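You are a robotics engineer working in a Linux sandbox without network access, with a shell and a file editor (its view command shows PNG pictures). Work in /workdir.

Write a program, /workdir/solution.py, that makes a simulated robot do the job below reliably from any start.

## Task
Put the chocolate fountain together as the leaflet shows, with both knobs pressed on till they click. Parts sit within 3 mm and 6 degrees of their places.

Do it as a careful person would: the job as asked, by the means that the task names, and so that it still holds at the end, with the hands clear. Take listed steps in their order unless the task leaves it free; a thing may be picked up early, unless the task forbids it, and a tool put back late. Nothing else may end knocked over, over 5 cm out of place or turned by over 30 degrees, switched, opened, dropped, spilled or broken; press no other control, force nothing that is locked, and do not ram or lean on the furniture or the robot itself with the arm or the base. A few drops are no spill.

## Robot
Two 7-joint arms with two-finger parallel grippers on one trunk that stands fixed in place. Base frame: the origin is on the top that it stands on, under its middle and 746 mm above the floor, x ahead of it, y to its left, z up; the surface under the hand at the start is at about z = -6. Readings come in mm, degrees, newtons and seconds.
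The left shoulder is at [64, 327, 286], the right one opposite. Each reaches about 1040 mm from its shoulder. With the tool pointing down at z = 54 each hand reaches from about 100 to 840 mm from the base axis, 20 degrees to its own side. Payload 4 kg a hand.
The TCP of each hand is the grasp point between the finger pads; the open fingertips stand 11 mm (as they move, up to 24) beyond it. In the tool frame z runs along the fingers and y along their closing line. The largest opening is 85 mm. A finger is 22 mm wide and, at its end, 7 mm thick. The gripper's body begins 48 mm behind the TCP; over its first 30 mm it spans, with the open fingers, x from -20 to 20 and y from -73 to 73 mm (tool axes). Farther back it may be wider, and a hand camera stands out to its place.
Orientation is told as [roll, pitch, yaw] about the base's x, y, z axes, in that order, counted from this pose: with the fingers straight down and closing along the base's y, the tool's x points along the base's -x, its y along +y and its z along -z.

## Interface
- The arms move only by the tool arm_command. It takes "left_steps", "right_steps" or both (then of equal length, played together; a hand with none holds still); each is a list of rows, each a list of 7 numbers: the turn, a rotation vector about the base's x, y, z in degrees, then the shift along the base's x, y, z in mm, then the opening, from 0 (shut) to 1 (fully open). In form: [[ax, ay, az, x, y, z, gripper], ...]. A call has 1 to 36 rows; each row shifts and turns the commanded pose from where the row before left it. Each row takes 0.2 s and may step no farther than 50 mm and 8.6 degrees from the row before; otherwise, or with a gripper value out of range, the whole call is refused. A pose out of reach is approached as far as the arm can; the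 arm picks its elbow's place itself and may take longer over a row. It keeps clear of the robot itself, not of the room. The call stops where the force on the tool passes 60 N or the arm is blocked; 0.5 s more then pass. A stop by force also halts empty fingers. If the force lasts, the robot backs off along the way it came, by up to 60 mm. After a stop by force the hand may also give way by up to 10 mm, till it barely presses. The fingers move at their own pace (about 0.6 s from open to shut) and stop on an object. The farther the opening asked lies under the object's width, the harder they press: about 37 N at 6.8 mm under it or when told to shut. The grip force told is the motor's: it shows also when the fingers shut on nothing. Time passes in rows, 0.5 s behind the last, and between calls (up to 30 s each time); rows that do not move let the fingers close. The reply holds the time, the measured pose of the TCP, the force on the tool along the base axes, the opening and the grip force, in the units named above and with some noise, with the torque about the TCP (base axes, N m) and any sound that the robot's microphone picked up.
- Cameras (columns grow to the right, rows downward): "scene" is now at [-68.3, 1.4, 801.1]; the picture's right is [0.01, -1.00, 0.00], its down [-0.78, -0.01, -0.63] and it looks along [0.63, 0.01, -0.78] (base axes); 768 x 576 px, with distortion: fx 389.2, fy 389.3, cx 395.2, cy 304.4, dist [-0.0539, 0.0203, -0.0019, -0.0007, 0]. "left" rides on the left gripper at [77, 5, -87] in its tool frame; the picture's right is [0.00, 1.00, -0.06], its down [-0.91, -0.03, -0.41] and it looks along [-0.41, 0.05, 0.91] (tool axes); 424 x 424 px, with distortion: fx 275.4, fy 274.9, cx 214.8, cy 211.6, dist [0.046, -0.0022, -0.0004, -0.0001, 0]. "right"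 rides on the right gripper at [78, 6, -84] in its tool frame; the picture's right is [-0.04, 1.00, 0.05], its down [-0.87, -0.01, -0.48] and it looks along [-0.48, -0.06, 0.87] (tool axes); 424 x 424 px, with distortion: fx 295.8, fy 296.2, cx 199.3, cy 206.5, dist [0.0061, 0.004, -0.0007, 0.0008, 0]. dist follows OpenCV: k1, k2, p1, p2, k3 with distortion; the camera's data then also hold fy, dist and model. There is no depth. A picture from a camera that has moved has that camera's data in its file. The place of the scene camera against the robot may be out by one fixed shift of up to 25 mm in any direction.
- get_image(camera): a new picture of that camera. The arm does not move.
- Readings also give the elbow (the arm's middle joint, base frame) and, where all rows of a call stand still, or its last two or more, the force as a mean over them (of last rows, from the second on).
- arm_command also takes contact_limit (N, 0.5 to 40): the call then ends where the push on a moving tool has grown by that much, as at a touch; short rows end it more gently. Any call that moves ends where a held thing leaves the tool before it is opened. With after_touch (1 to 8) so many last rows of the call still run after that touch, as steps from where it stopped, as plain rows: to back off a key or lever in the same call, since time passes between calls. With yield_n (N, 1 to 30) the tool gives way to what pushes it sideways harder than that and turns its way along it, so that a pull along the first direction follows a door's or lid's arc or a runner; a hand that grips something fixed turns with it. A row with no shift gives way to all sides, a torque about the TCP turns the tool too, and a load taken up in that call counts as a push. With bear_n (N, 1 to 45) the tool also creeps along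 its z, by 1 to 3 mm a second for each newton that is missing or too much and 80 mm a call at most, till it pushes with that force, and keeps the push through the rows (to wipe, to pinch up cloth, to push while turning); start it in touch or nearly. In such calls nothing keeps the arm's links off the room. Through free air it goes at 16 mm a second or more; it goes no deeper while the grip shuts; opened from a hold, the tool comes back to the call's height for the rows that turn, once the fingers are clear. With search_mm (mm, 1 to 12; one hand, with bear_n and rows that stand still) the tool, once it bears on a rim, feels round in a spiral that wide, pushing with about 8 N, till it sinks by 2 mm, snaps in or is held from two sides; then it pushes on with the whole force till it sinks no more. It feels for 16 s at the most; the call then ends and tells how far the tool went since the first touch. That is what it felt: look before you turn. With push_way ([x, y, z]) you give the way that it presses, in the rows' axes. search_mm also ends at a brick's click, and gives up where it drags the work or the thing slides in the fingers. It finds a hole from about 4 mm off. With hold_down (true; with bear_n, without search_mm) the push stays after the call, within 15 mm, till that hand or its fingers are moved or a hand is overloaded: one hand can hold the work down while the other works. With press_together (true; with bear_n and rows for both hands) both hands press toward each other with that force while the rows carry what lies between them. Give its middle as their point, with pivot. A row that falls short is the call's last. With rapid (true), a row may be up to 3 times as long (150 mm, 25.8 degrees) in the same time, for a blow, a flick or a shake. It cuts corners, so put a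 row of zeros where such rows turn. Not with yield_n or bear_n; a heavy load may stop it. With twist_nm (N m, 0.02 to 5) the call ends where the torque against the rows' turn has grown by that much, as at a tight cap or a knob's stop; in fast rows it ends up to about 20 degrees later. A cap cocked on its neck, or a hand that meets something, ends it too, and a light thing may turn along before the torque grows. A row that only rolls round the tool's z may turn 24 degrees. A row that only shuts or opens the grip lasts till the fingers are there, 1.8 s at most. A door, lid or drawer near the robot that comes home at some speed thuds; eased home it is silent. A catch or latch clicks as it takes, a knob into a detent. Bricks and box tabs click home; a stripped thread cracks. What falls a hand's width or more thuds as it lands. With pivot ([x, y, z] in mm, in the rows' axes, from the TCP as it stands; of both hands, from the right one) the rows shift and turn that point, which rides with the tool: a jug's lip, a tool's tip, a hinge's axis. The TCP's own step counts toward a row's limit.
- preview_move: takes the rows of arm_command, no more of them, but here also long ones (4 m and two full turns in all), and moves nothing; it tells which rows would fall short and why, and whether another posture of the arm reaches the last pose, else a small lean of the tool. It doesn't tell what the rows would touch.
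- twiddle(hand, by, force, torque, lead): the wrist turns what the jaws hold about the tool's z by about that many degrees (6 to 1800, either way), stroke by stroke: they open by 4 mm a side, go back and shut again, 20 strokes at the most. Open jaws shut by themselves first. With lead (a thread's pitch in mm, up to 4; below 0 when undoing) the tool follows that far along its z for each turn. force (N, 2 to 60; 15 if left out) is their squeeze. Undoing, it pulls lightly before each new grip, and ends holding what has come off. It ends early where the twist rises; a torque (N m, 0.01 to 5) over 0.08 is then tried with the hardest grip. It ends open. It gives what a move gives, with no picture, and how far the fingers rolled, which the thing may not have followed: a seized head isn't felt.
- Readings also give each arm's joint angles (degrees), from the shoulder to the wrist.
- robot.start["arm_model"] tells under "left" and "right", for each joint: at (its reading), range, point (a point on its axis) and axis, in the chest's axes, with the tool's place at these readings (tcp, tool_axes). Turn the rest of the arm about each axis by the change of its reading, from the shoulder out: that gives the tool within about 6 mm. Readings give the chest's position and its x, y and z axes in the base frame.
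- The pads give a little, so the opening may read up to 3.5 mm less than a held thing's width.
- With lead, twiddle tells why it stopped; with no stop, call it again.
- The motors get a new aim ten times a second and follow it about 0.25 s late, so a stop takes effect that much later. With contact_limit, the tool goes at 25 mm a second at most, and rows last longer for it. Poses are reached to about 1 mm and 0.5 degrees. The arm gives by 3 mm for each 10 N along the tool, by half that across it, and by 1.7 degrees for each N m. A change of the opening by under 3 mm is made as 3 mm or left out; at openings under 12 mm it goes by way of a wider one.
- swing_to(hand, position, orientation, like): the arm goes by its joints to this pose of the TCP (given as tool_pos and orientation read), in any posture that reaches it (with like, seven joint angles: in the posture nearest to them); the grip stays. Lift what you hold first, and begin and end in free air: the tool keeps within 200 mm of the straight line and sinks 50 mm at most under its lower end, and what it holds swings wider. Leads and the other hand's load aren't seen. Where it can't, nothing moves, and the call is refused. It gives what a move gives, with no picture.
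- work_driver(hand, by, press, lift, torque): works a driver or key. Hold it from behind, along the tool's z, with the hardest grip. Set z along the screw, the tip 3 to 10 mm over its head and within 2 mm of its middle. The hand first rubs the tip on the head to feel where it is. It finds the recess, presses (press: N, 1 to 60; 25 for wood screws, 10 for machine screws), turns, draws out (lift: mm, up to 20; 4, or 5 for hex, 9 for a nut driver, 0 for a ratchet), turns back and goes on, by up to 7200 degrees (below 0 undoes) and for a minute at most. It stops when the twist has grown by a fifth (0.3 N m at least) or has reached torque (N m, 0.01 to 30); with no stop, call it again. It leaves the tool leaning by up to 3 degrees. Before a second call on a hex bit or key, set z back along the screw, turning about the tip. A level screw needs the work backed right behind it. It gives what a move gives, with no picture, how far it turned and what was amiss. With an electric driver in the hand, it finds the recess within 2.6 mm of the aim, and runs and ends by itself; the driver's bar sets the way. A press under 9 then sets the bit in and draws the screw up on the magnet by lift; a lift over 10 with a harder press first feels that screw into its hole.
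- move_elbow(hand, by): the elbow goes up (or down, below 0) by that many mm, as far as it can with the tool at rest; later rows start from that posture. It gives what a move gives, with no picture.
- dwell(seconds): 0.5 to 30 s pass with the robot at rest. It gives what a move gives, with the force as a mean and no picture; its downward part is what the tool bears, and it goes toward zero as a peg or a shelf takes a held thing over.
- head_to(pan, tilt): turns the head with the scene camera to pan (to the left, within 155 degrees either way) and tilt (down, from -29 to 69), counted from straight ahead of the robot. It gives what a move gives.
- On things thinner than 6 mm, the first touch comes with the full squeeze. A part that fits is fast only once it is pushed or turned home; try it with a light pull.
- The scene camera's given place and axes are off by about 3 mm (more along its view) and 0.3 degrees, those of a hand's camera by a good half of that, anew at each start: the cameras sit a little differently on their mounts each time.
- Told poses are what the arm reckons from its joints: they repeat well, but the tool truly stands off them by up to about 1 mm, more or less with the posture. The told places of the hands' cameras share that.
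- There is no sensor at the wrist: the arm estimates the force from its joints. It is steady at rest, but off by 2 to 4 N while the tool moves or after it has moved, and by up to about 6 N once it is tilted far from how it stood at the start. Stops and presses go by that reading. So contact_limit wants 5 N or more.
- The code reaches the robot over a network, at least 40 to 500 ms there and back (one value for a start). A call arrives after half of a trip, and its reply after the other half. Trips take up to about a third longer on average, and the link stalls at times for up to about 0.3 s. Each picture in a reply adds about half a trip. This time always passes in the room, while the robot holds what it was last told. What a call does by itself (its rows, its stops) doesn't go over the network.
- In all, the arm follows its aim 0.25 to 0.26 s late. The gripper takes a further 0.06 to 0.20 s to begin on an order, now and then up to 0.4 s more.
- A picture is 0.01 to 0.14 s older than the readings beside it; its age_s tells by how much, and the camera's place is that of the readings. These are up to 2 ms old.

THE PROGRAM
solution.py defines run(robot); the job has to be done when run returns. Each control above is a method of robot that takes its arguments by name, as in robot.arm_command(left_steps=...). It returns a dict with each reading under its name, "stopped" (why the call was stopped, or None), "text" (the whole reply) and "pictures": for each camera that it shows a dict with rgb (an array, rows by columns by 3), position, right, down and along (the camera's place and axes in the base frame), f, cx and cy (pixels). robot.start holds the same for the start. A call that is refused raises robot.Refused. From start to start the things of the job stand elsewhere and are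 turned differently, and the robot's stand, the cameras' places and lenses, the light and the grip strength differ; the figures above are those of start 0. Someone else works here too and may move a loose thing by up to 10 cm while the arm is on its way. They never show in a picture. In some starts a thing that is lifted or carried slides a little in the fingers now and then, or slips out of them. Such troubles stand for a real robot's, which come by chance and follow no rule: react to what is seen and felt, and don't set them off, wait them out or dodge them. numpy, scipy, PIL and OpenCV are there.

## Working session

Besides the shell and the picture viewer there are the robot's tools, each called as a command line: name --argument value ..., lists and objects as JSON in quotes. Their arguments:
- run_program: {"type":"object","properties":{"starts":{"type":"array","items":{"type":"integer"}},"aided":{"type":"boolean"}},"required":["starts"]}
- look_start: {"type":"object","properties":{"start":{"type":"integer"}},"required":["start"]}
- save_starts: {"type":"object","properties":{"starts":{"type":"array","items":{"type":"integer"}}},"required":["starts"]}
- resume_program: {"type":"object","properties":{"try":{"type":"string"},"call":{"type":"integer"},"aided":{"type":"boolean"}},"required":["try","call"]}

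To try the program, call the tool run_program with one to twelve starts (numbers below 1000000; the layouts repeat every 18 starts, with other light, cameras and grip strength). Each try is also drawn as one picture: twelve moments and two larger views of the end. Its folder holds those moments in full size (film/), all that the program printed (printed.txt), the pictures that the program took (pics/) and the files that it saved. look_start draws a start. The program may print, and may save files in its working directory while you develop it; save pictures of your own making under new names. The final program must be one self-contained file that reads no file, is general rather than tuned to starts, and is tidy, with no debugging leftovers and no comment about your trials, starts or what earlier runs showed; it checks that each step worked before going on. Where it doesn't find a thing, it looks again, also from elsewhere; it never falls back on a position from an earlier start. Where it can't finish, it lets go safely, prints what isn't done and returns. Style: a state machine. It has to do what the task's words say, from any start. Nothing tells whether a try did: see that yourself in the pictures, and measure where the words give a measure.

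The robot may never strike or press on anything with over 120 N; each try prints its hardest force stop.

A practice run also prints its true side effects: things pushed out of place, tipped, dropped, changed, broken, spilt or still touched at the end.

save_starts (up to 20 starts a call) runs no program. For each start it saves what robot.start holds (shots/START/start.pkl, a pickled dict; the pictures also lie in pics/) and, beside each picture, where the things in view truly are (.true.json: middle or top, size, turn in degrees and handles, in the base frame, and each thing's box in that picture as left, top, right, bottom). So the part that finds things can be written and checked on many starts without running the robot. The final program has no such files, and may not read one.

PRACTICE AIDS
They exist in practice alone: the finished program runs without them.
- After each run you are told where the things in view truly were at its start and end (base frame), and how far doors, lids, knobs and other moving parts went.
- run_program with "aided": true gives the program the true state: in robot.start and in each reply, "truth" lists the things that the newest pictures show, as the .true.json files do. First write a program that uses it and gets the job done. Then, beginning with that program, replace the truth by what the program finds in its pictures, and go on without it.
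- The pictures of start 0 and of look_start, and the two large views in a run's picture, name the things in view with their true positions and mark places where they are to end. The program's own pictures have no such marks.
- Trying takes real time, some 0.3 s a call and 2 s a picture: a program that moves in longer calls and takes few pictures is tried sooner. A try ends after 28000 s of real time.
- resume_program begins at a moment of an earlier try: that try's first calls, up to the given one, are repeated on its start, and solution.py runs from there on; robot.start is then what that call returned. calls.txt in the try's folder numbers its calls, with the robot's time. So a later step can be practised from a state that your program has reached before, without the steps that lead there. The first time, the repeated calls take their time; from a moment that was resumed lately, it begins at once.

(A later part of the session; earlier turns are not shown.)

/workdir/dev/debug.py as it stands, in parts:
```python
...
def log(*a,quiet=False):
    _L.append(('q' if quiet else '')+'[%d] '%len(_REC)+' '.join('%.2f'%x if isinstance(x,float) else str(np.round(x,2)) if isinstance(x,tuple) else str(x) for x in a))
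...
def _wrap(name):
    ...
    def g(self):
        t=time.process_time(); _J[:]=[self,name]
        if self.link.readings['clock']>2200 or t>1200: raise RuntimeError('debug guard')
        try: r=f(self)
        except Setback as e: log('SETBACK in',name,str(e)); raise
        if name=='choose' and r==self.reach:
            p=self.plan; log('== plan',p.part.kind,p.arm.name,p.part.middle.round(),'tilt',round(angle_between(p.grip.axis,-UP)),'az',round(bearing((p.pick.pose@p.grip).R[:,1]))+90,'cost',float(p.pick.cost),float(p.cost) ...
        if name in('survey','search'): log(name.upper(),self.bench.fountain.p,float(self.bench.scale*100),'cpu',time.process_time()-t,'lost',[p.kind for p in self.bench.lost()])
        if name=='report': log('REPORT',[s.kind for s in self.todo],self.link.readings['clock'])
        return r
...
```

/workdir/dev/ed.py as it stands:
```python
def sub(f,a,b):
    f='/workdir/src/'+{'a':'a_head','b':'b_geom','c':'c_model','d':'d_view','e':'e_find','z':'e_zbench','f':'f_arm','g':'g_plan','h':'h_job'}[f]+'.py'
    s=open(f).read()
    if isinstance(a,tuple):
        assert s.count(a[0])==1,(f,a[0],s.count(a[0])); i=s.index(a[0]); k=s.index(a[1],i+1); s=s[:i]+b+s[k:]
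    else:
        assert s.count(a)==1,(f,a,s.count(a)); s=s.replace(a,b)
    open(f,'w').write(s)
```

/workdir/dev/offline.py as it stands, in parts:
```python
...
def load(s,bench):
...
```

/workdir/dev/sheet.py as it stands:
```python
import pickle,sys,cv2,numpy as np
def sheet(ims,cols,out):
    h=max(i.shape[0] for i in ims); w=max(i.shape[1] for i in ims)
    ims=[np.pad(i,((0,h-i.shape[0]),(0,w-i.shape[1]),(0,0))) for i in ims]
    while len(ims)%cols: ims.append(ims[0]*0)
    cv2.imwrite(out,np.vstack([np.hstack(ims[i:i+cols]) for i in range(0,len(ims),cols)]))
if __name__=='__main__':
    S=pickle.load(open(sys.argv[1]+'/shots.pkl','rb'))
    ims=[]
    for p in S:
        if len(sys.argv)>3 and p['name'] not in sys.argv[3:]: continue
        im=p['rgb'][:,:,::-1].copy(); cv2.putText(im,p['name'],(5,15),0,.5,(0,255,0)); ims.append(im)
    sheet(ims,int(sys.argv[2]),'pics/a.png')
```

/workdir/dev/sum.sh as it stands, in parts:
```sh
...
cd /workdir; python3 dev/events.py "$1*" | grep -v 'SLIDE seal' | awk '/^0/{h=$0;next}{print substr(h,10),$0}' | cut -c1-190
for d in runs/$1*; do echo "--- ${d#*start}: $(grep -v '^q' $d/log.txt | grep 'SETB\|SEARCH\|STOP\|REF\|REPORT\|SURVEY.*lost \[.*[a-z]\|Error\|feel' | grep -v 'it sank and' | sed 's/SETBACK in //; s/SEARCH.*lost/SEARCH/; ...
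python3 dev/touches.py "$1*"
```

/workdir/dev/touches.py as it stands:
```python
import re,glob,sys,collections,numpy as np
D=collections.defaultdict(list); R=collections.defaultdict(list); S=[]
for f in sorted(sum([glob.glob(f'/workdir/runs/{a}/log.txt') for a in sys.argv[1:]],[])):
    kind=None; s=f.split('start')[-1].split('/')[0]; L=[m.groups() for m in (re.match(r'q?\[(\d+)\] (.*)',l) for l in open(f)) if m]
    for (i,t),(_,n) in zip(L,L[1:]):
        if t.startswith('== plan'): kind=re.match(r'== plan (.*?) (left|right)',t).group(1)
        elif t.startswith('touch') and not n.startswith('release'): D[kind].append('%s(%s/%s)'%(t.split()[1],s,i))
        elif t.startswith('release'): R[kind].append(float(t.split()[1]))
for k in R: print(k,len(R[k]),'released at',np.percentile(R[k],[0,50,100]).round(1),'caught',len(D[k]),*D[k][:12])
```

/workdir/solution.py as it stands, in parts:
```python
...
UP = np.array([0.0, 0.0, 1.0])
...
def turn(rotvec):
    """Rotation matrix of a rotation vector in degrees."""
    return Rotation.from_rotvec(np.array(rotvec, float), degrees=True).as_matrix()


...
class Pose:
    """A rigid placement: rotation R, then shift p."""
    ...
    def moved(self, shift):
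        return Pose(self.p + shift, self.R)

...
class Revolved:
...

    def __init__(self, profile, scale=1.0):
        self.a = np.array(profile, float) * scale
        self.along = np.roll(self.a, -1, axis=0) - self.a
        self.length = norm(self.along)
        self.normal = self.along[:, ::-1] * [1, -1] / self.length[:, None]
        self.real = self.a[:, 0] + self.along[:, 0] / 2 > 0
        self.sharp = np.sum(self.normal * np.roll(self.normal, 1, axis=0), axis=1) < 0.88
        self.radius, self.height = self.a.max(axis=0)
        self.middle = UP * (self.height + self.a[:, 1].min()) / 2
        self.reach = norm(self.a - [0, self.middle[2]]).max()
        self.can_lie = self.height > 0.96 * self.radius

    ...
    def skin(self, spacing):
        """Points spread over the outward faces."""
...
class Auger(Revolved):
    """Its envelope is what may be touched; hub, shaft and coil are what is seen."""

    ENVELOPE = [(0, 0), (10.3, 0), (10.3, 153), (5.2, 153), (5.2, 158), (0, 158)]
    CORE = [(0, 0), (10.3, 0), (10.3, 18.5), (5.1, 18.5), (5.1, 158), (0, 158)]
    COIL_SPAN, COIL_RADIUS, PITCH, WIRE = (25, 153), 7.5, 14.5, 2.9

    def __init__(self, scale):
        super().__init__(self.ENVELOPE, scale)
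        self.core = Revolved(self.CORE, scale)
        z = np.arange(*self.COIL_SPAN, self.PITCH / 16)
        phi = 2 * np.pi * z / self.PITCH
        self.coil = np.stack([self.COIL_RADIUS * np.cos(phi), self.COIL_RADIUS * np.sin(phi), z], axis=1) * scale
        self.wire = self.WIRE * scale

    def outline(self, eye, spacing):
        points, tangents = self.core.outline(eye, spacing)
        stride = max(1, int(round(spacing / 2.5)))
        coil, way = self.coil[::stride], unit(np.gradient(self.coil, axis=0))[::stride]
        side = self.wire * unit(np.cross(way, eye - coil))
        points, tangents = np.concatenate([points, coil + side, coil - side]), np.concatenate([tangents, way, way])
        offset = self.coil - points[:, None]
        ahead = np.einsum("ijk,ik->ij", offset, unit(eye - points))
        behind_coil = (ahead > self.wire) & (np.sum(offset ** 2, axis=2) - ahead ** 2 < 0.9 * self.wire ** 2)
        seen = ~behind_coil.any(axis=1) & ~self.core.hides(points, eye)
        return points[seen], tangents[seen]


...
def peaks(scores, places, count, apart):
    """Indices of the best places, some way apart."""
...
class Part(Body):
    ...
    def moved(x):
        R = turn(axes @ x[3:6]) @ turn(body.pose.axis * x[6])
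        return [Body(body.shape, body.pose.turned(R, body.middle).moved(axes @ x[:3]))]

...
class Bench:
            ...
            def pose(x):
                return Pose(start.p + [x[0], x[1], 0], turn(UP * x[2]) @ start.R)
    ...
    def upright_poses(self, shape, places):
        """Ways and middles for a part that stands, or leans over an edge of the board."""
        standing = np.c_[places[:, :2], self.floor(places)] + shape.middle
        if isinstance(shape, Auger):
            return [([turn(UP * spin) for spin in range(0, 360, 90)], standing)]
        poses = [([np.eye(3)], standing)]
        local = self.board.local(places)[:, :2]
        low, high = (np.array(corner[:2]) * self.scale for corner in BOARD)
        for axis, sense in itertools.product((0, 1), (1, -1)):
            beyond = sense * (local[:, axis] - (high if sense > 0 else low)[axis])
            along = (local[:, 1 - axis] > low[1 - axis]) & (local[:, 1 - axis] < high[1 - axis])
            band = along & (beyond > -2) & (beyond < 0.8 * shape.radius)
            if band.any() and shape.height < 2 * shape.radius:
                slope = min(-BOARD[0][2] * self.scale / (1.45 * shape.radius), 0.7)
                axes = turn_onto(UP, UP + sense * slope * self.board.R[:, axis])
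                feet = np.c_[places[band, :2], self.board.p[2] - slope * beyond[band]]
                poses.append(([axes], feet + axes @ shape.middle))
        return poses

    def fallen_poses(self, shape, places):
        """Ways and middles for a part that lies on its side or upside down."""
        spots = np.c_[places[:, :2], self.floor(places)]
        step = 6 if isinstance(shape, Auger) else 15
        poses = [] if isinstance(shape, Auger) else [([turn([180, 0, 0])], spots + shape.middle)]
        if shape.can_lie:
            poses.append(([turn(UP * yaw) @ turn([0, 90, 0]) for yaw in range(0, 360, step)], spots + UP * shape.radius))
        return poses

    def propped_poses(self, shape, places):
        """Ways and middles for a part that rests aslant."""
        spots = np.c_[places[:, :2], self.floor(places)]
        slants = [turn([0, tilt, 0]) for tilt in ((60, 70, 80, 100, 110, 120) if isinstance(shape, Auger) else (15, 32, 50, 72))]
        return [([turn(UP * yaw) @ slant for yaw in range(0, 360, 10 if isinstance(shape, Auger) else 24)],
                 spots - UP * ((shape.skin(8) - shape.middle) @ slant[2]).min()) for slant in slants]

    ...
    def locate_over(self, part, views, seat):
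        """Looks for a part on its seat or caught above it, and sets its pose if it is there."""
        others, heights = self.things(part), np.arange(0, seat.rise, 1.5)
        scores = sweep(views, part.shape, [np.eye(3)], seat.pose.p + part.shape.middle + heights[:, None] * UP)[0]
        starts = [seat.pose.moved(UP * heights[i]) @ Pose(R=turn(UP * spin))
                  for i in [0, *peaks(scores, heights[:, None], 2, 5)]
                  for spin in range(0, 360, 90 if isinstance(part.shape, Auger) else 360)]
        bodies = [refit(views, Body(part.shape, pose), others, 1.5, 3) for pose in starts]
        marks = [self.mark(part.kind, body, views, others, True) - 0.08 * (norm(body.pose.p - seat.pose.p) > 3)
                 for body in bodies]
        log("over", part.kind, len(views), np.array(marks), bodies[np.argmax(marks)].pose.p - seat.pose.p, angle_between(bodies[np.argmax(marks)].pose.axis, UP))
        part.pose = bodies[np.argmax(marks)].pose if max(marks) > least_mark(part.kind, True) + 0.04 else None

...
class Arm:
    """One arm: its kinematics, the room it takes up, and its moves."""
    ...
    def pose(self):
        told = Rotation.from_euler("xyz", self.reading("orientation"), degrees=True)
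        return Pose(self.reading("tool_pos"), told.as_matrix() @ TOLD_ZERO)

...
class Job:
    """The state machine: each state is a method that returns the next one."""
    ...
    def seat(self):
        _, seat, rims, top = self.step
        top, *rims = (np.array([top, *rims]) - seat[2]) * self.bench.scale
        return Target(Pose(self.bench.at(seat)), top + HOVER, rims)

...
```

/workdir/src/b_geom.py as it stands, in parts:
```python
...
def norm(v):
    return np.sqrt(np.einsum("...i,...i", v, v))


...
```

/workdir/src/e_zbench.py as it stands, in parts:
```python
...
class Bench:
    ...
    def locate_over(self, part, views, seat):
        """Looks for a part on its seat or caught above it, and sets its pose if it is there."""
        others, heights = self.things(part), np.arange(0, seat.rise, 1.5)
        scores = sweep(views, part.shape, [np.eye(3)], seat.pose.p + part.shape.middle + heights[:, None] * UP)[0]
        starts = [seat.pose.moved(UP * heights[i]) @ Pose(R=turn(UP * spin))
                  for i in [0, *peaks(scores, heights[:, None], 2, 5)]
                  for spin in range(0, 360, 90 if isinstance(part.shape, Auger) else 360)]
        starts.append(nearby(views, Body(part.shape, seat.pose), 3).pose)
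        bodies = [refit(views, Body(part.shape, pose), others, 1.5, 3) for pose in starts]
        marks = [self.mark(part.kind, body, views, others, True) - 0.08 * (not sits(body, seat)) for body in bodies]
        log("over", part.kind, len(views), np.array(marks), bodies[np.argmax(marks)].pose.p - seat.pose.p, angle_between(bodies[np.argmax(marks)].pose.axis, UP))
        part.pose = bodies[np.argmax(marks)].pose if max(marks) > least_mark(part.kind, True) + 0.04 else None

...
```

```bash
cd /workdir; cat > dev/ring.py <<'E'
import pickle,glob,numpy as np,sys
for d in sorted(glob.glob('/workdir/runs/'+sys.argv[1])):
    st,R=pickle.load(open(d+'/rec.pkl','rb')); SS=pickle.load(open(d+'/snap.pkl','rb')); S=SS[max(SS)]; p,Rm=S['fountain']; s=S['scale']
    last=None; out=[]; cen=[]; ser=[]
    for i,(k,a,r) in enumerate(R):
        if isinstance(r,dict):
            Z=SS[min([n for n in SS if n>i] or [max(SS)])]
            for t in r.get('truth') or []:
                o=np.array(t['centre'])-p
                if np.hypot(*o[:2])<5 and t['name']!='seal ring' and Z['state']=='grasp': cen.append(o[:2])
                if t['name']=='seal ring' and np.hypot(*o[:2])<8 and o[2]<68*s:
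                    if last is None or np.linalg.norm(o[:2]-last)>1.1: ser.append((i+1,11-Z['todo'],Z['state'][0],o[:2])); last=o[:2]
                    end=o[:2]
    c=np.mean(cen,axis=0) if cen else np.zeros(2)
    print(d[-2:],c.round(1),' '.join(f"| {i} s{n}{z} {(o-c).round(1)}" for i,n,z,o in ser),'END',np.hypot(*(end-c)).round(1))
E
python3 dev/ring.py '01[35]*' | cut -c1-200
```

```text
55 [-0.9 -0. ] | 84 s0v [ 1.3 -1.9] | 86 s0v [0.3 2.1] | 166 s2v [-1.7  1.1] | 192 s3v [-2.7  0.1] | 194 s3v [-1.7  2.1] | 231 s4v [-2.7  1.1] END 2.9
56 [ 1.2 -0.5] | 74 s0v [0.8 0.1] | 76 s0v [-0.2  2.1] | 155 s2v [-2.2  1.1] END 2.5
57 [0.2 0.1] | 83 s0v [ 0.3 -2.1] | 85 s0v [-1.7 -1.1] END 2.0
58 [-1.9 -2.5] | 96 s0v [ 1.3 -0.5] | 98 s0v [-0.7 -0.5] | 173 s2v [-2.7  1.5] | 205 s3v [-1.7  0.5] | 238 s4v [-2.7 -0.5] | 241 s4v [-1.7  0.5] END 1.8
59 [0.2 0.1] | 74 s0v [-2.   1.6] | 78 s0v [1.  2.6] END 1.9
60 [0.4 0.3] | 72 s0v [ 0.4 -2.2] | 74 s0v [-2.6 -1.2] END 2.0
61 [0.7 0.4] | 75 s0v [-0.3  0. ] | 77 s0v [ 0.7 -2. ] END 2.1
62 [ 0.3 -0.1] | 86 s0v [-1.4 -0.7] | 88 s0v [-0.4  0.3] | 168 s2v [-1.4  1.3] | 200 s3v [-2.4 -0.7] | 269 s4v [-1.4  0.3] END 1.4
63 [ 0.1 -0.2] | 75 s0v [-0.2 -1. ] | 77 s0v [-2.2 -1. ] | 146 s2v [-1.2 -2. ] END 2.3
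64 [ 0.1 -0.2] | 86 s0v [-0.3 -0.2] | 88 s0v [1.7 1.8] END 2.5
65 [ 0.2 -0.5] | 81 s0v [-0.3 -1.5] | 83 s0v [1.7 0.5] | 517 s10g [ 2.7 -0.5] END 2.7
66 [-0.3 -1. ] | 86 s0v [-0.1 -0.1] | 88 s0v [-1.1 -1.1] | 154 s2v [-2.1 -0.1] END 2.1
58 [ 0.9 -0.6] | 78 s0v [1.1 0.4] | 165 s2v [1.1 2.4] END 1.7
59 [0.2 0.3] | 75 s0v [-2.   1.3] | 79 s0v [1.  1.3] END 1.6
60 [0.1 0.2] | 81 s0v [-0.4 -0.2] | 83 s0v [-2.4 -1.2] END 1.9
66 [ 0.3 -0.2] | 85 s0v [-0.5  0. ] | 87 s0v [-1.5 -2. ] | 209 s2v [-2.5  0. ] | 239 s3v [-2.5  2. ] END 3.2
67 [-0.6 -0.4] | 67 s0v [ 0.9 -1.3] | 69 s0v [-0.1  1.7] | 184 s3v [-3.1  0.7] | 227 s4v [-1.1  1.7] END 2.0
68 [0.6 0.3] | 118 s0v [1.  2.2] | 209 s2v [-3.   1.2] | 210 s2v [-2.   0.2] END 2.0
69 [-0.9 -0.2] | 79 s0v [ 0.9 -1.2] | 81 s0v [1.9 0.8] END 2.6
70 [0.6 0. ] | 82 s0v [-0.8 -1.3] | 84 s0v [-1.8  0.7] | 163 s2v [1.2 1.7] END 2.1
71 [-0.2 -0.4] | 78 s0v [0.8 0.9] | 80 s0v [-2.2  0.9] | 158 s2v [-1.2  1.9] END 2.3
72 [ 0.4 -0. ] | 85 s0v [-0.9  1.8] | 87 s0v [0.1 0.8] | 195 s3v [0.1 2.8] END 2.8
```

```bash
cd /workdir; cat > /tmp/e.py <<'E'
exec(open('/workdir/dev/ed.py').read())
sub('b','''    def __init__(self, profile, scale=1.0):
        self.a =''','''    SPINS = [np.eye(3)]

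    def __init__(self, profile, scale=1.0):
        self.a =''')
sub('c','''(25, 153), 7.5, 14.5, 2.9
''','''(25, 153), 7.5, 14.5, 2.9
    SPINS = [turn(UP * spin) for spin in range(0, 360, 90)]
''')
sub('z','''        if isinstance(shape, Auger):
            return [([turn(UP * spin) for spin in range(0, 360, 90)], standing)]
        poses = [([np.eye(3)], standing)]
''','''        poses = [(shape.SPINS, standing)]
''')
sub('z','''            poses.append(([turn(UP * yaw) @ turn([0, 90, 0]) for yaw in range(0, 360, step)], spots + UP * shape.radius))
''','''            poses.append(([turn(UP * yaw) @ turn([0, 90, 0]) @ spin for yaw in range(0, 360, step) for spin in shape.SPINS[::2]],
                          spots + UP * shape.radius))
''')
sub('z',('''        slants = [turn([0, tilt, 0]) for tilt in ((60''','''                 spots - UP * ((shape.skin(8)'''),'''        step, tilts = (10, (60, 70, 80, 100, 110, 120)) if isinstance(shape, Auger) else (24, (15, 32, 50, 72))
        slants = [turn([0, tilt, 0]) @ spin for tilt in tilts for spin in shape.SPINS[::2]]
        return [([turn(UP * yaw) @ slant for yaw in range(0, 360, step)],
''')
sub('z',('''        starts = [seat.pose.moved(UP * heights[i]) @ Pose''','''        starts.append(nearby'''),'''        starts = [seat.pose @ Pose(UP * heights[i], spin)
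                  for i in [0, *peaks(scores, heights[:, None], 2, 5)] for spin in part.shape.SPINS]
''')
E
python3 /tmp/e.py; cat > dev/drop.py <<'E'


_carry=Job.carry; _swing=Arm.arrive; _D={}
def _drop(arm):
    w=arm.opening; r=arm.link.robot; log('DROPTEST',arm.pose.p)
    r.arm_command(**{arm.name+'_steps':[[0,0,0,0,0,0,min(85,arm.width+14)/85]]*3}); r.arm_command(**{arm.name+'_steps':[[0,0,0,0,0,0,w/85]]*2})
def carry(self):
    if not _D:
        g=np.random.default_rng(int(abs(self.link.robot.start['pictures']['scene']['f'])*1000)); _D['steps']={int(s):int(g.integers(2)) for s in g.choice(11,3,replace=False)}; log('DROPTEST plan',_D['steps'])
    mode=_D['steps'].pop(11-len(self.todo),None)
    if mode==0: _drop(self.arm)
    _D['next']=mode==1
    return _carry(self)
def arrive(self,goal,stopped):
    if _D.get('next') and self.load and norm((self.pose.p-_J[0].seat.pose.p)[:2])>40: _D['next']=False; _drop(self)
    return _swing(self,goal,stopped)
_sw=Arm.swing
def swing(self,start,end):
    if _D.get('next') and self.load and not _D.get('in'):
        _D['in']=True
        try: _sw(self,start,0.65*start+0.35*end)
        finally: _D['in']=False
        start=0.65*start+0.35*end
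    return _sw(self,start,end)
Job.carry=carry; Arm.arrive=arrive; Arm.swing=swing
E
sed -i "s/>2200 or t>1200/>3200 or t>2400/" dev/debug.py; cat src/*.py dev/debug.py dev/drop.py > solution.py; python3 -c "import solution"; cp -r src src_016
```

```text
(no output)
```

run_program --starts '[73,74,75,76,77,78]' --aided true

```text
start 73: the program ran to its end; ended at 1306 s after 610 calls; force stops 0; side effects: none; picture: runs/016_start73/film.png
truly, at the start (base frame, mm): seal ring middle [600.0, 251.0, 8.0]; auger middle [479.0, 111.0, 82.0], turned 85.0 degrees; tower tube middle [711.0, 34.0, 35.0], turned 64.0 degrees; large fountain tier middle [485.0, -364.0, 23.0], turned -148.0 degrees; tower tube middle [761.0, -106.0, 11.0], turned -90.0 degrees; medium fountain tier middle [663.0, -444.0, 23.0], turned -46.0 degrees; tower tube middle [390.0, 169.0, 11.0], turned -98.0 degrees; small fountain tier middle [701.0, -236.0, 23.0], turned -119.0 degrees; fountain crown middle [488.0, -485.0, 18.0], turned -8.0 degrees; heat knob middle [711.0, 200.0, 14.0], turned -20.0 degrees; motor knob middle [696.0, 256.0, 14.0], turned 87.0 degrees; chocolate fountain leaflet middle [267.0, -161.0, 120.0], turned 89.0 degrees; chocolate fountain base middle [546.0, -107.0, 50.0], turned 87.0 degrees; fountain work board middle [564.0, -134.0, 6.0], turned 87.0 degrees
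truly, at the end (base frame, mm): large fountain tier middle [545.0, -143.0, 104.0], turned -157.0 degrees; tower tube middle [545.0, -143.0, 205.0], turned -95.0 degrees; medium fountain tier middle [545.0, -143.0, 157.0], turned -20.0 degrees; small fountain tier middle [544.0, -143.0, 209.0], turned -114.0 degrees; fountain crown middle [544.0, -144.0, 241.0], turned 32.0 degrees; heat knob middle [523.0, -6.0, 53.0], turned -5.0 degrees; motor knob middle [581.0, -9.0, 53.0], turned 60.0 degrees; chocolate fountain leaflet middle [267.0, -161.0, 120.0], turned 89.0 degrees
The fountain is put together, and both knobs have clicked.

start 74: the program ran to its end; ended at 1144 s after 578 calls; force stops 0; side effects: none; picture: runs/016_start74/film.png
truly, at the start (base frame, mm): seal ring middle [684.0, 378.0, 9.0]; auger middle [431.0, 199.0, 84.0], turned -170.0 degrees; tower tube middle [690.0, 97.0, 36.0], turned -100.0 degrees; large fountain tier middle [473.0, -248.0, 25.0], turned -52.0 degrees; tower tube middle [428.0, 345.0, 36.0], turned 89.0 degrees; medium fountain tier middle [649.0, -342.0, 25.0], turned -122.0 degrees; tower tube middle [596.0, 250.0, 36.0], turned -177.0 degrees; small fountain tier middle [721.0, -205.0, 20.0], turned -153.0 degrees; fountain crown middle [431.0, -407.0, 19.0], turned 99.0 degrees; heat knob middle [491.0, 316.0, 15.0], turned -28.0 degrees; motor knob middle [612.0, 395.0, 15.0], turned -133.0 degrees; chocolate fountain leaflet middle [257.0, -18.0, 125.0], turned 86.0 degrees; chocolate fountain base middle [529.0, 12.0, 51.0], turned 90.0 degrees; fountain work board middle [549.0, -15.0, 7.0], turned 90.0 degrees
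truly, at the end (base frame, mm): large fountain tier middle [529.0, -25.0, 107.0], turned -51.0 degrees; tower tube middle [529.0, -25.0, 210.0], turned -42.0 degrees; medium fountain tier middle [530.0, -25.0, 161.0], turned -82.0 degrees; small fountain tier middle [530.0, -24.0, 214.0], turned -135.0 degrees; fountain crown middle [529.0, -25.0, 247.0], turned 148.0 degrees; heat knob middle [498.0, 114.0, 55.0], turned -51.0 degrees; motor knob middle [558.0, 114.0, 55.0], turned -166.0 degrees
The fountain is put together, and both knobs have clicked.

start 75: the program ran to its end; ended at 2222 s after 985 calls; force stops 0; side effects: none; picture: runs/016_start75/film.png
truly, at the start (base frame, mm): seal ring middle [494.0, 375.0, 12.0]; auger middle [426.0, 208.0, 84.0], turned 150.0 degrees; tower tube middle [737.0, 339.0, 14.0], turned 78.0 degrees; large fountain tier middle [555.0, -208.0, 26.0], turned -7.0 degrees; tower tube middle [656.0, 109.0, 38.0], turned 95.0 degrees; medium fountain tier middle [568.0, -373.0, 26.0], turned 154.0 degrees; tower tube middle [413.0, 283.0, 38.0], turned 164.0 degrees; small fountain tier middle [665.0, -13.0, 26.0], turned 3.0 degrees; fountain crown middle [385.0, -383.0, 21.0], turned -104.0 degrees; heat knob middle [560.0, 182.0, 17.0], turned -175.0 degrees; motor knob middle [560.0, 382.0, 17.0], turned 31.0 degrees; chocolate fountain base middle [511.0, 19.0, 52.0], turned 88.0 degrees; fountain work board middle [529.0, -8.0, 9.0], turned 88.0 degrees; chocolate fountain leaflet middle [237.0, 29.0, 132.0], turned 95.0 degrees
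truly, at the end (base frame, mm): tower tube middle [510.0, -17.0, 205.0], turned -101.0 degrees; large fountain tier middle [510.0, -17.0, 106.0], turned 6.0 degrees; medium fountain tier middle [511.0, -17.0, 157.0], turned 169.0 degrees; tower tube middle [511.0, -17.0, 153.0], turned -165.0 degrees; small fountain tier middle [511.0, -16.0, 209.0], turned 15.0 degrees; fountain crown middle [510.0, -17.0, 240.0], turned 86.0 degrees; heat knob middle [485.0, 118.0, 55.0], turned 78.0 degrees; motor knob middle [543.0, 116.0, 55.0], turned 98.0 degrees
The fountain is put together, and both knobs have clicked.

start 76: the program ran to its end; ended at 1210 s after 578 calls; force stops 0; side effects: none; picture: runs/016_start76/film.png
truly, at the start (base frame, mm): seal ring middle [553.0, 387.0, 12.0]; auger middle [523.0, 196.0, 88.0], turned -26.0 degrees; tower tube middle [636.0, 201.0, 40.0], turned 5.0 degrees; large fountain tier middle [528.0, -230.0, 28.0], turned 54.0 degrees; tower tube middle [514.0, 279.0, 40.0], turned 22.0 degrees; medium fountain tier middle [728.0, -197.0, 28.0], turned -106.0 degrees; tower tube middle [746.0, 128.0, 40.0], turned -40.0 degrees; small fountain tier middle [753.0, -49.0, 28.0], turned 63.0 degrees; fountain crown middle [476.0, -352.0, 22.0], turned 45.0 degrees; heat knob middle [740.0, 298.0, 18.0], turned -148.0 degrees; motor knob middle [606.0, 307.0, 18.0], turned 167.0 degrees; chocolate fountain leaflet middle [317.0, -2.0, 121.0], turned 95.0 degrees; chocolate fountain base middle [591.0, 13.0, 55.0], turned 89.0 degrees; fountain work board middle [611.0, -15.0, 10.0], turned 89.0 degrees
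truly, at the end (base frame, mm): large fountain tier middle [591.0, -25.0, 110.0], turned 56.0 degrees; tower tube middle [591.0, -24.0, 214.0], turned -91.0 degrees; medium fountain tier middle [591.0, -24.0, 164.0], turned -96.0 degrees; small fountain tier middle [591.0, -24.0, 218.0], turned 73.0 degrees; fountain crown middle [591.0, -24.0, 250.0], turned 164.0 degrees; heat knob middle [564.0, 116.0, 58.0], turned -171.0 degrees; motor knob middle [623.0, 115.0, 58.0], turned 143.0 degrees
The fountain is put together, and both knobs have clicked.

start 77: the program ran to its end; ended at 1425 s after 642 calls; force stops 0; side effects: none; picture: runs/016_start77/film.png
truly, at the start (base frame, mm): seal ring middle [654.0, 307.0, 7.0]; auger middle [469.0, 243.0, 77.0], turned 115.0 degrees; tower tube middle [748.0, 423.0, 20.0], turned 144.0 degrees; large fountain tier middle [496.0, -326.0, 22.0], turned -44.0 degrees; tower tube middle [387.0, 309.0, 9.0], turned 96.0 degrees; medium fountain tier middle [655.0, -347.0, 22.0], turned 164.0 degrees; tower tube middle [599.0, 340.0, 33.0], turned -162.0 degrees; small fountain tier middle [718.0, -65.0, 22.0], turned 129.0 degrees; fountain crown middle [744.0, -191.0, 10.0], turned 150.0 degrees; heat knob middle [605.0, 278.0, 12.0], turned 175.0 degrees; motor knob middle [640.0, 439.0, -1.0], turned -142.0 degrees; chocolate fountain leaflet middle [315.0, 3.0, 128.0], turned 87.0 degrees; chocolate fountain base middle [569.0, 59.0, 47.0], turned 90.0 degrees; fountain work board middle [587.0, 33.0, 5.0], turned 90.0 degrees
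truly, at the end (base frame, mm): large fountain tier middle [569.0, 23.0, 99.0], turned 16.0 degrees; tower tube middle [569.0, 24.0, 195.0], turned 86.0 degrees; medium fountain tier middle [569.0, 23.0, 149.0], turned -130.0 degrees; small fountain tier middle [569.0, 24.0, 199.0], turned 139.0 degrees; fountain crown middle [569.0, 24.0, 229.0], turned -175.0 degrees; heat knob middle [542.0, 154.0, 50.0], turned 163.0 degrees; motor knob middle [597.0, 153.0, 50.0], turned -179.0 degrees
The fountain is put together, and both knobs have clicked.

start 78: the program ran to its end; ended at 1516 s after 577 calls; force stops 0; side effects: fountain tube1 on the floor; picture: runs/016_start78/film.png
truly, at the start (base frame, mm): seal ring middle [692.0, 170.0, 13.0]; auger middle [449.0, 192.0, 84.0], turned -100.0 degrees; tower tube middle [423.0, 256.0, 39.0], turned -82.0 degrees; large fountain tier middle [498.0, -223.0, 28.0], turned -62.0 degrees; tower tube middle [692.0, 58.0, 39.0], turned 156.0 degrees; medium fountain tier middle [673.0, -333.0, 28.0], turned 164.0 degrees; tower tube middle [472.0, 333.0, 39.0], turned -66.0 degrees; small fountain tier middle [697.0, -226.0, 28.0], turned 148.0 degrees; fountain crown middle [503.0, -364.0, 23.0], turned 8.0 degrees; heat knob middle [546.0, 251.0, 18.0], turned 144.0 degrees; motor knob middle [417.0, 361.0, 18.0], turned 87.0 degrees; chocolate fountain base middle [541.0, 15.0, 53.0], turned 91.0 degrees; chocolate fountain leaflet middle [244.0, 38.0, 134.0], turned 84.0 degrees; fountain work board middle [560.0, -10.0, 11.0], turned 91.0 degrees
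truly, at the end (base frame, mm): auger middle [542.0, -20.0, 154.0], turned -109.0 degrees; large fountain tier middle [541.0, -21.0, 105.0], turned -72.0 degrees; medium fountain tier middle [542.0, -21.0, 155.0], turned -175.0 degrees; tower tube middle [542.0, -20.0, 152.0], turned -135.0 degrees; small fountain tier middle [697.0, -226.0, 28.0], turned 148.0 degrees; fountain crown middle [503.0, -364.0, 23.0], turned 8.0 degrees; heat knob middle [546.0, 251.0, 18.0], turned 144.0 degrees; motor knob middle [417.0, 361.0, 18.0], turned 87.0 degrees
Not done: tube, small tier, crown, heat knob, motor knob (the tube is nowhere to be seen).
```

```bash
cd /workdir; for d in runs/016*; do echo "--- ${d#*start}: $(grep -v '^q' $d/log.txt | grep 'SETB\|SEARCH\|STOP\|REF\|REPORT\|SURVEY.*lost \[.*[a-z]\|Error\|feel\|DROP' | grep -v 'it sank and' | sed 's/SETBACK in //; s/SEARCH.*cpu/SEARCH/; s/REFUSED swing_to.*/REF/' | cut -c1-100 | tr '\n' ';')"; done; python3 dev/touches.py '016*'; grep -c 'held 1' runs/016*/log.txt
```

```text
--- 73: [63] DROPTEST plan {9: 1, 5: 0, 10: 0};[253] DROPTEST [ 663.5 -437.8   98.4];[256] carry the part has left the right hand;[267] SEARCH 2.09 lost [];[312] REF;[314] REF;[424] DROPTEST [710.6 199.9  90. ];[427] carry the part has left the left hand;[442] SEARCH 2.07 lost [];[463] feel 1.03;[486] DROPTEST [696.5 256.4  80.7];[489] carry the part has left the left hand;[498] REF;[500] REF;[502] REF;[504] REF;[505] search the left arm was stopped on its way;[567] SEARCH 12.89 lost [];[610] REPORT [] 1305.70;
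--- 74: [58] DROPTEST plan {1: 1, 9: 1, 0: 1};[60] DROPTEST [665.4 223.  113.7];[67] align the seal ring does not show between the pads;[79] SEARCH 2.41 lost [];[131] DROPTEST [468.8 132.8 252.3];[134] carry the part has left the left hand;[156] SEARCH 8.03 lost [];[455] grasp the heat knob is not where it was;[473] SEARCH 2.40 lost [];[484] DROPTEST [566.1 312.5  90.4];[487] carry the part has left the left hand;[499] SEARCH 1.95 lost [];[578] REPORT [] 1143.90;
--- 75: [61] DROPTEST plan {1: 1, 5: 0, 7: 1};[105] DROPTEST [458.  144.6 247.4];[108] carry the part has left the left hand;[124] SEARCH 7.65 lost [];[272] DROPTEST [ 569.7 -368.6  100.4];[276] carry the part has left the right hand;[288] SEARCH 2.16 lost [];[371] DROPTEST [665.6 -13.7 118. ];[374] carry the part has left the right hand;[393] SEARCH 5.35 lost [];[437]    STOP swing_to stopped (right hand): the held thing left the tool; the commanded pose is now;[437] carry the part has left the right hand;[448] SEARCH 2.31 lost [];[499] release the heat knob had to be set aside;[504] grasp the heat knob is not where it was;[520] SEARCH 3.41 lost [];[529] grasp the fingers have not closed on the heat knob;[565] REF;[595] SEARCH 21.90 lost [];[658]    STOP swing_to stopped (left hand): the held thing left the tool; the commanded pose is now ;[658] carry the part has left the left hand;[678] SEARCH 5.48 lost [];[704] feel 12.36;[709] feel 12.80;[715] feel 13.37;[721] feel 13.63;[726] feel 12.93;[732] feel 11.99;[732] retry the motor knob does not go down;[748] feel 11.28;[754] feel 11.80;[759] feel 11.40;[765] feel 12.12;[771] feel 12.16;[777] feel 12.42;[777] retry the motor knob does not go down;[793] feel 11.83;[799] feel 11.24;[804] feel 12.38;[810] feel 13.21;[816] feel 11.65;[822] feel 13.14;[822] retry the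 motor knob does not go down;[835] release the motor knob had to be set aside;[866] feel 10.25;[871] feel 10.89;[876] feel 10.65;[881] feel 10.80;[886] feel 0.38;[891] verify the motor knob does not sit in its place;[912] SEARCH 6.91 lost [];[933] release the motor knob had to be set aside;[985] REPORT [] 2222.40;
--- 76: [58] DROPTEST plan {3: 0, 10: 1, 1: 1};[97] DROPTEST [521.6 196.7 220. ];[100] carry the part has left the left hand;[111] SEARCH 5.34 lost [];[195] DROPTEST [ 529.3 -237.3  100.6];[198] carry the part has left the right hand;[209] SEARCH 2.47 lost [];[436]    STOP swing_to stopped (left hand): the held thing left the tool; the commanded pose is now ;[436] carry the part has left the left hand;[453] SEARCH 3.49 lost [];[510] DROPTEST [620.8 241.7  91.4];[513] carry the part has left the left hand;[535] SEARCH 3.85 lost [];[578] REPORT [] 1210.30;
--- 77: [56] DROPTEST plan {4: 1, 10: 1, 9: 0};[207] DROPTEST [622.1 240.4 190.6];[210] carry the part has left the left hand;[230] SEARCH 18.17 lost ['tube'];[282] SEARCH 85.29 lost [];[334]    STOP swing_to stopped (right hand): the held thing left the tool; the commanded pose is now;[334] watch the left arm was stopped on its way;[335] carry the part has left the right hand;[353] SEARCH 4.22 lost [];[367] REF;[476] DROPTEST [604.7 278.8  79.8];[480] carry the part has left the left hand;[500] SEARCH 3.55 lost [];[559] DROPTEST [639.8 437.9  75.9];[562] carry the part has left the left hand;[573] SEARCH 1.57 lost [];[584]    STOP swing_to stopped (left hand): the held thing left the tool; the commanded pose is now ;[584] carry the part has left the left hand;[599] SEARCH 2.98 lost [];[642] REPORT [] 1425.10;
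--- 78: [62] DROPTEST plan {8: 0, 2: 1, 10: 1};[136] DROPTEST [691.8  64.8 122.4];[139] carry the part has left the left hand;[163] SEARCH 18.00 lost ['tube'];[215] SEARCH 70.38 lost [];[357] choose there is no way to take the tube;[373] SEARCH 18.44 lost ['tube'];[426] SEARCH 73.35 lost ['tube'];[483] SEARCH 79.60 lost ['tube'];[527] SEARCH 79.99 lost [];[527] choose there is no way to take the tube;[576] SEARCH 76.37 lost ['tube'];[577] REPORT ['tube', 'small tier', 'crown', 'heat knob', 'motor knob'] 1516.00;
seal ring 6 released at [1.3 2.3 2.5] caught 0
auger 6 released at [-0.9 -0.6 -0.3] caught 0
tube 17 released at [-1.2 -0.2  2.9] caught 1 8.65(74/289)
large tier 6 released at [-0.5  0.2  0.5] caught 0
medium tier 5 released at [-0.5  0.6  1.5] caught 0
small tier 5 released at [-0.2  0.2  1.3] caught 0
crown 5 released at [0.1 0.7 1. ] caught 0
heat knob 6 released at [-7.6  0.6  1.7] caught 1 7.64(73/462)
motor knob 8 released at [0.4 1.1 5. ] caught 23 13.34(75/703) 13.39(75/708) 13.62(75/714) 14.10(75/720) 13.35(75/725) 13.23(75/731) 11.67(75/747) 11.79(75/753) 11.47(75/758) 12.15(75/764) 12.23(75/770) 12.20(75/776)
runs/016_start73/log.txt:2
runs/016_start74/log.txt:0
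runs/016_start75/log.txt:2
runs/016_start76/log.txt:0
runs/016_start77/log.txt:0
runs/016_start78/log.txt:0
```

```bash
cd /workdir; for x in "75 415 450" "75 485 600" "75 640 705" "76 420 455" "77 318 355" "77 573 600"; do set -- $x; echo "--- $x"; grep -v '^q' runs/016_start$1/log.txt | awk -F'[][]' -v a=$2 -v b=$3 '$2>=a && $2<=b' | grep -v ' look \| over ' | cut -c1-140; done; grep 'REF' runs/016*/log.txt | cut -c1-260 | sed -n '1p;3p;7,8p'
```

```text
--- 75 415 450
[419] touch 0.23 -8 [0.7 0.2 1.8]
[419] release 0.23 [0.7 0.2 1.8]
[424] == plan crown right [ 384. -383.   20.] tilt 15 az 230 cost 0.29 2.29 cpu 0.37 clock 831.60
[435] grasp 51.61 51.10 29.7
[436] carry [510.54 -15.71 226.59] 0.36
[437]    STOP swing_to stopped (right hand): the held thing left the tool; the commanded pose is now the measured one
[437] SETBACK in carry the part has left the right hand
[448] SEARCH [510.54 -15.71   7.72] 95.58 cpu 2.31 lost []
[448] == plan crown right [ 438. -351.   20.] tilt 0 az 10 cost 0.20 1.32 cpu 0.33 clock 882.40
--- 75 485 600
[490] grasp 25.61 25.70 31.7
[491] carry [556.67 269.85   7.72] 0.24
[496] release -7.60 [ 1.1 -1.  -0.6]
[499] SETBACK in release the heat knob had to be set aside
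[501] == plan heat knob left [557. 270.   9.] tilt 20 az 230 cost 0.21 1.41 cpu 1.95 clock 982.10
[504] SETBACK in grasp the heat knob is not where it was
[520] SEARCH [510.54 -15.71   7.72] 95.58 cpu 3.41 lost []
[520] == plan heat knob left [562. 262.  19.] tilt 0 az 100 cost 0.20 0.78 cpu 0.44 clock 1026.40
[529] grasp 25.61 17.10 17.4
[529] SETBACK in grasp the fingers have not closed on the heat knob
[565] REFUSED swing_to it found no way there; nothing moved
[595] SEARCH [510.54 -15.71   7.72] 95.58 cpu 21.90 lost []
[595] == plan heat knob left [560. 269.  21.] tilt 70 az 10 cost 0.16 5.17 cpu 0.32 clock 1193.90
--- 75 640 705
[640] press 19 [ 0.14 -0.13 -0.25] [-4.6  0.8 19.1]
[641]    HEARD snap
[641] press 24 [ 0.14 -0.03 -1.15] [-5.8  1.5 24.7]
[644] == plan motor knob left [560. 383.  16.] tilt 0 az 60 cost 0.15 0.58 cpu 0.43 clock 1294.50
[655] grasp 25.61 25.10 31.2
[657] carry [542.61 117.26  46.91] 0.24
[658]    STOP swing_to stopped (left hand): the held thing left the tool; the commanded pose is now the measured one
[658] SETBACK in carry the part has left the left hand
[678] SEARCH [510.54 -15.71   7.72] 95.58 cpu 5.48 lost []
[678] == plan motor knob left [595. 316.  21.] tilt 52 az 148 cost 0.94 5.19 cpu 2.63 clock 1370.80
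[689] grasp 25.61 24.50 35.3
[691] carry [542.61 117.26  46.91] 0.80
[697] held 2 [0.48 0.45 0.45 0.44 0.46] [-0.01  0.69 -0.64] [0.16 2.44 0.21]
[701] held 2 [0.49 0.45 0.46 0.46 0.43] [ 0.31 -0.06 -0.24] [0.21 0.04 0.24]
[703] touch 13.34 5.56 [-1.3  0.6  2.3]
[704] feel 12.36
--- 76 420 455
[421] == plan heat knob left [739. 298.  18.] tilt 0 az 140 cost 0.13 0.84 cpu 0.41 clock 883.20
[432] grasp 26.64 26.70 39.6
[434] carry [563.32 115.47  49.64] 0.24
[436]    STOP swing_to stopped (left hand): the held thing left the tool; the commanded pose is now the measured one
[436] SETBACK in carry the part has left the left hand
[453] SEARCH [590.25 -24.24   8.88] 99.42 cpu 3.49 lost []
[453] == plan heat knob left [645. 176.  18.] tilt 0 az 90 cost 0.13 0.54 cpu 0.76 clock 956.50
--- 77 318 355
[330] grasp 42.52 41.00 30.6
[331] carry [568.26  23.44 131.07] 0.49
[334]    STOP swing_to stopped (right hand): the held thing left the tool; the commanded pose is now the measured one
[334] SETBACK in watch the left arm was stopped on its way
[334] carry [ 566.56 -272.34    4.43] 0.43
[335] SETBACK in carry the part has left the right hand
[353] SEARCH [568.26  23.44   4.43] 92.43 cpu 4.22 lost []
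[353] == plan tube right [387. 309.  10.] tilt 70 az 186 cost 0.53 6.66 cpu 2.77 clock 842.70
--- 77 573 600
[573] SEARCH [568.26  23.44   4.43] 92.43 cpu 1.57 lost []
[573] == plan motor knob left [615. 440.  -0.] tilt 0 az 250 cost 0.13 0.59 cpu 0.92 clock 1265.40
[582] grasp 24.77 23.00 29.8
[583] carry [596.46 152.69  42.33] 0.30
[584]    STOP swing_to stopped (left hand): the held thing left the tool; the commanded pose is now the measured one
[584] SETBACK in carry the part has left the left hand
[599] SEARCH [568.26  23.44   4.43] 92.43 cpu 2.98 lost []
[599] == plan motor knob left [622. 327.  13.] tilt 0 az 120 cost 0.14 0.48 cpu 0.36 clock 1334.80
runs/016_start73/log.txt:[312] REFUSED swing_to it found no way there; nothing moved
runs/016_start73/log.txt:[498] REFUSED swing_to it found no way there; nothing moved
runs/016_start75/log.txt:[565] REFUSED swing_to it found no way there; nothing moved
runs/016_start77/log.txt:[367] REFUSED swing_to it found no way there; nothing moved
```

```bash
cd /workdir; cat dev/rec.py | head -40; python3 dev/rec.py 016_start75 calls 489-499 | cut -c1-170; python3 dev/rec.py 016_start75 pics 490-497 6
```

```text
import pickle,sys,glob,cv2,numpy as np
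sys.path.insert(0,'/workdir/dev')
from sheet import sheet
def loadrec(r):
    return pickle.load(open(glob.glob(f'/workdir/runs/{r}/rec.pkl')[0],'rb'))
if __name__=='__main__':
    start,R=loadrec(sys.argv[1]); mode=sys.argv[2]
    if mode=='pics':
        a,b=map(int,sys.argv[3].split('-')) if '-' in sys.argv[3] else (0,9999); only=None if '-' in sys.argv[3] else list(map(int,sys.argv[3].split(',')))
        ims=[]
        for i,(k,_,r) in enumerate(R,1):
            if k=='get_image' and a<=i<=b and (not only or i in only):
                for n,p in r['pictures'].items():
                    im=cv2.imdecode(p['rgb'],1)[:,:,::-1].copy()
                    if n=='scene': im=im[76:500,172:596].copy()
                    if len(sys.argv)>5: im=cv2.resize(im,None,fx=float(sys.argv[5]),fy=float(sys.argv[5]))
                    cv2.putText(im,f'{i}{n[0]}',(5,15),0,.5,(0,255,0)); ims.append(im)
        sheet(ims,int(sys.argv[4]),'/workdir/pics/a.png')
    if mode=='calls':
        a,b=map(int,sys.argv[3].split('-'))
        for i,(k,g,r) in enumerate(R,1):
            if a<=i<=b:
                h=g.get('hand') or g.get('camera') or ('left' if 'left_steps' in g else 'right')
                gg={q:(f'{len(v)}x sum',np.round(np.sum(v,0)[:6],1).tolist(),round(v[-1][6]*85,1)) if 'steps' in q else np.round(v,1).tolist() if isinstance(v,list) else v for q,v in g.items()}
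                print(i,k,gg,'->',r if isinstance(r,str) else (r.get('clock'),r.get(h+'_tool_pos'),r.get(h+'_contact_force'),r.get(h+'_gripper_width'),r.get(h+'_finger_force'),(r['stopped'] or '')[:60],{q:v for q,v in r.items() if q not in start and q not in('stopped','truth') and 'mean' not in q}))
    if mode=='truth':
        last={}
        for i,(k,g,r) in enumerate(R,1):
            for t in (r.get('truth') or []) if isinstance(r,dict) else []:
                key=(t['name'],tuple(t['centre']),t.get('tilt'))
                if key not in last and i>int(sys.argv[3]) and (len(sys.argv)<5 or sys.argv[4] in t['name']): print(i,t['name'],t['centre'],t.get('tilt'),t.get('foot_top_z',t.get('top_z')),{x:t[x] for x in t if x not in ('name','centre','size','yaw','tilt','foot_top_z','box','top_z','corners')} or '')
                last[key]=1
489 arm_command {'left_steps': ('1x sum', [0.0, -0.0, -0.0, -0.0, -0.0, 0.0], 43.6)} -> (956.8, [560.8, 183.6, 38.4], [-0.2, -0.1, -0.7], 43.1, 0.1, '', {"left joints all
490 arm_command {'left_steps': ('2x sum', [0.0, 0.0, 0.0, 0.0, 0.0, 0.0], 15.6)} -> (958.2, [560.8, 183.6, 38.4], [0.0, 0.0, -0.8], 25.7, 31.7, '', {"left joints allow a 
491 arm_command {'left_steps': ('9x sum', [0.0, 0.0, -0.0, 0.0, 0.0, 45.0], 15.6), 'contact_limit': 15} -> (961.1, [560.7, 183.3, 83.2], [0.4, -0.6, 0.2], 22.9, 16.5, '',
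492 swing_to {'hand': 'left', 'position': [556.7, 269.8, 83.4], 'orientation': [0.0, -0.1, -50.2], 'like': [6.7, 40.0, 0.0, 93.2, -0.1, 46.8, -136.4]} -> (962.4, [556.3, 
493 get_image {'camera': 'left'} -> (None, None, None, None, None, '', {'taken': ''})
494 arm_command {'left_steps': ('1x sum', [-0.0, 0.0, -0.1, -0.0, -0.0, -0.3], 15.6), 'contact_limit': 6} -> (963.4, [556.3, 269.5, 83.0], [0.8, -1.5, -0.4], 22.9, 17.1, 
495 arm_command {'left_steps': ('18x sum', [0.0, -0.0, -0.1, -0.0, 0.0, -41.7], 15.6), 'contact_limit': 6} -> (967.6, [556.3, 269.4, 41.4], [0.5, -0.3, -0.6], 22.9, 16.7,
496 arm_command {'left_steps': ('14x sum', [0.0, -0.0, 0.0, 0.0, 0.0, -11.0], 15.6), 'contact_limit': 6} -> (971.0, [556.7, 269.4, 30.8], [1.1, -1.0, -0.6], 22.9, 16.0, '
497 arm_command {'left_steps': ('10x sum', [0.0, 0.0, 0.0, 0.0, 0.0, 0.0], 43.6)} -> (974.0, [556.5, 270.1, 30.3], [0.8, 0.1, -0.5], 43.1, 0.1, '', {"left joints allow a 
498 arm_command {'left_steps': ('8x sum', [0.0, 0.0, 0.0, -0.1, 0.1, 70.0], 43.6)} -> (976.2, [556.8, 270.2, 99.7], [0.6, -1.5, -1.8], 43.1, 0.1, '', {"left joints allow 
499 arm_command {'left_steps': ('2x sum', [0.0, 0.0, 0.0, 0.0, 0.0, 0.0], 85.0)} -> (977.6, [556.7, 270.2, 99.7], [0.4, -1.1, -1.9], 85.2, 0.1, '', {"left joints allow a 
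```

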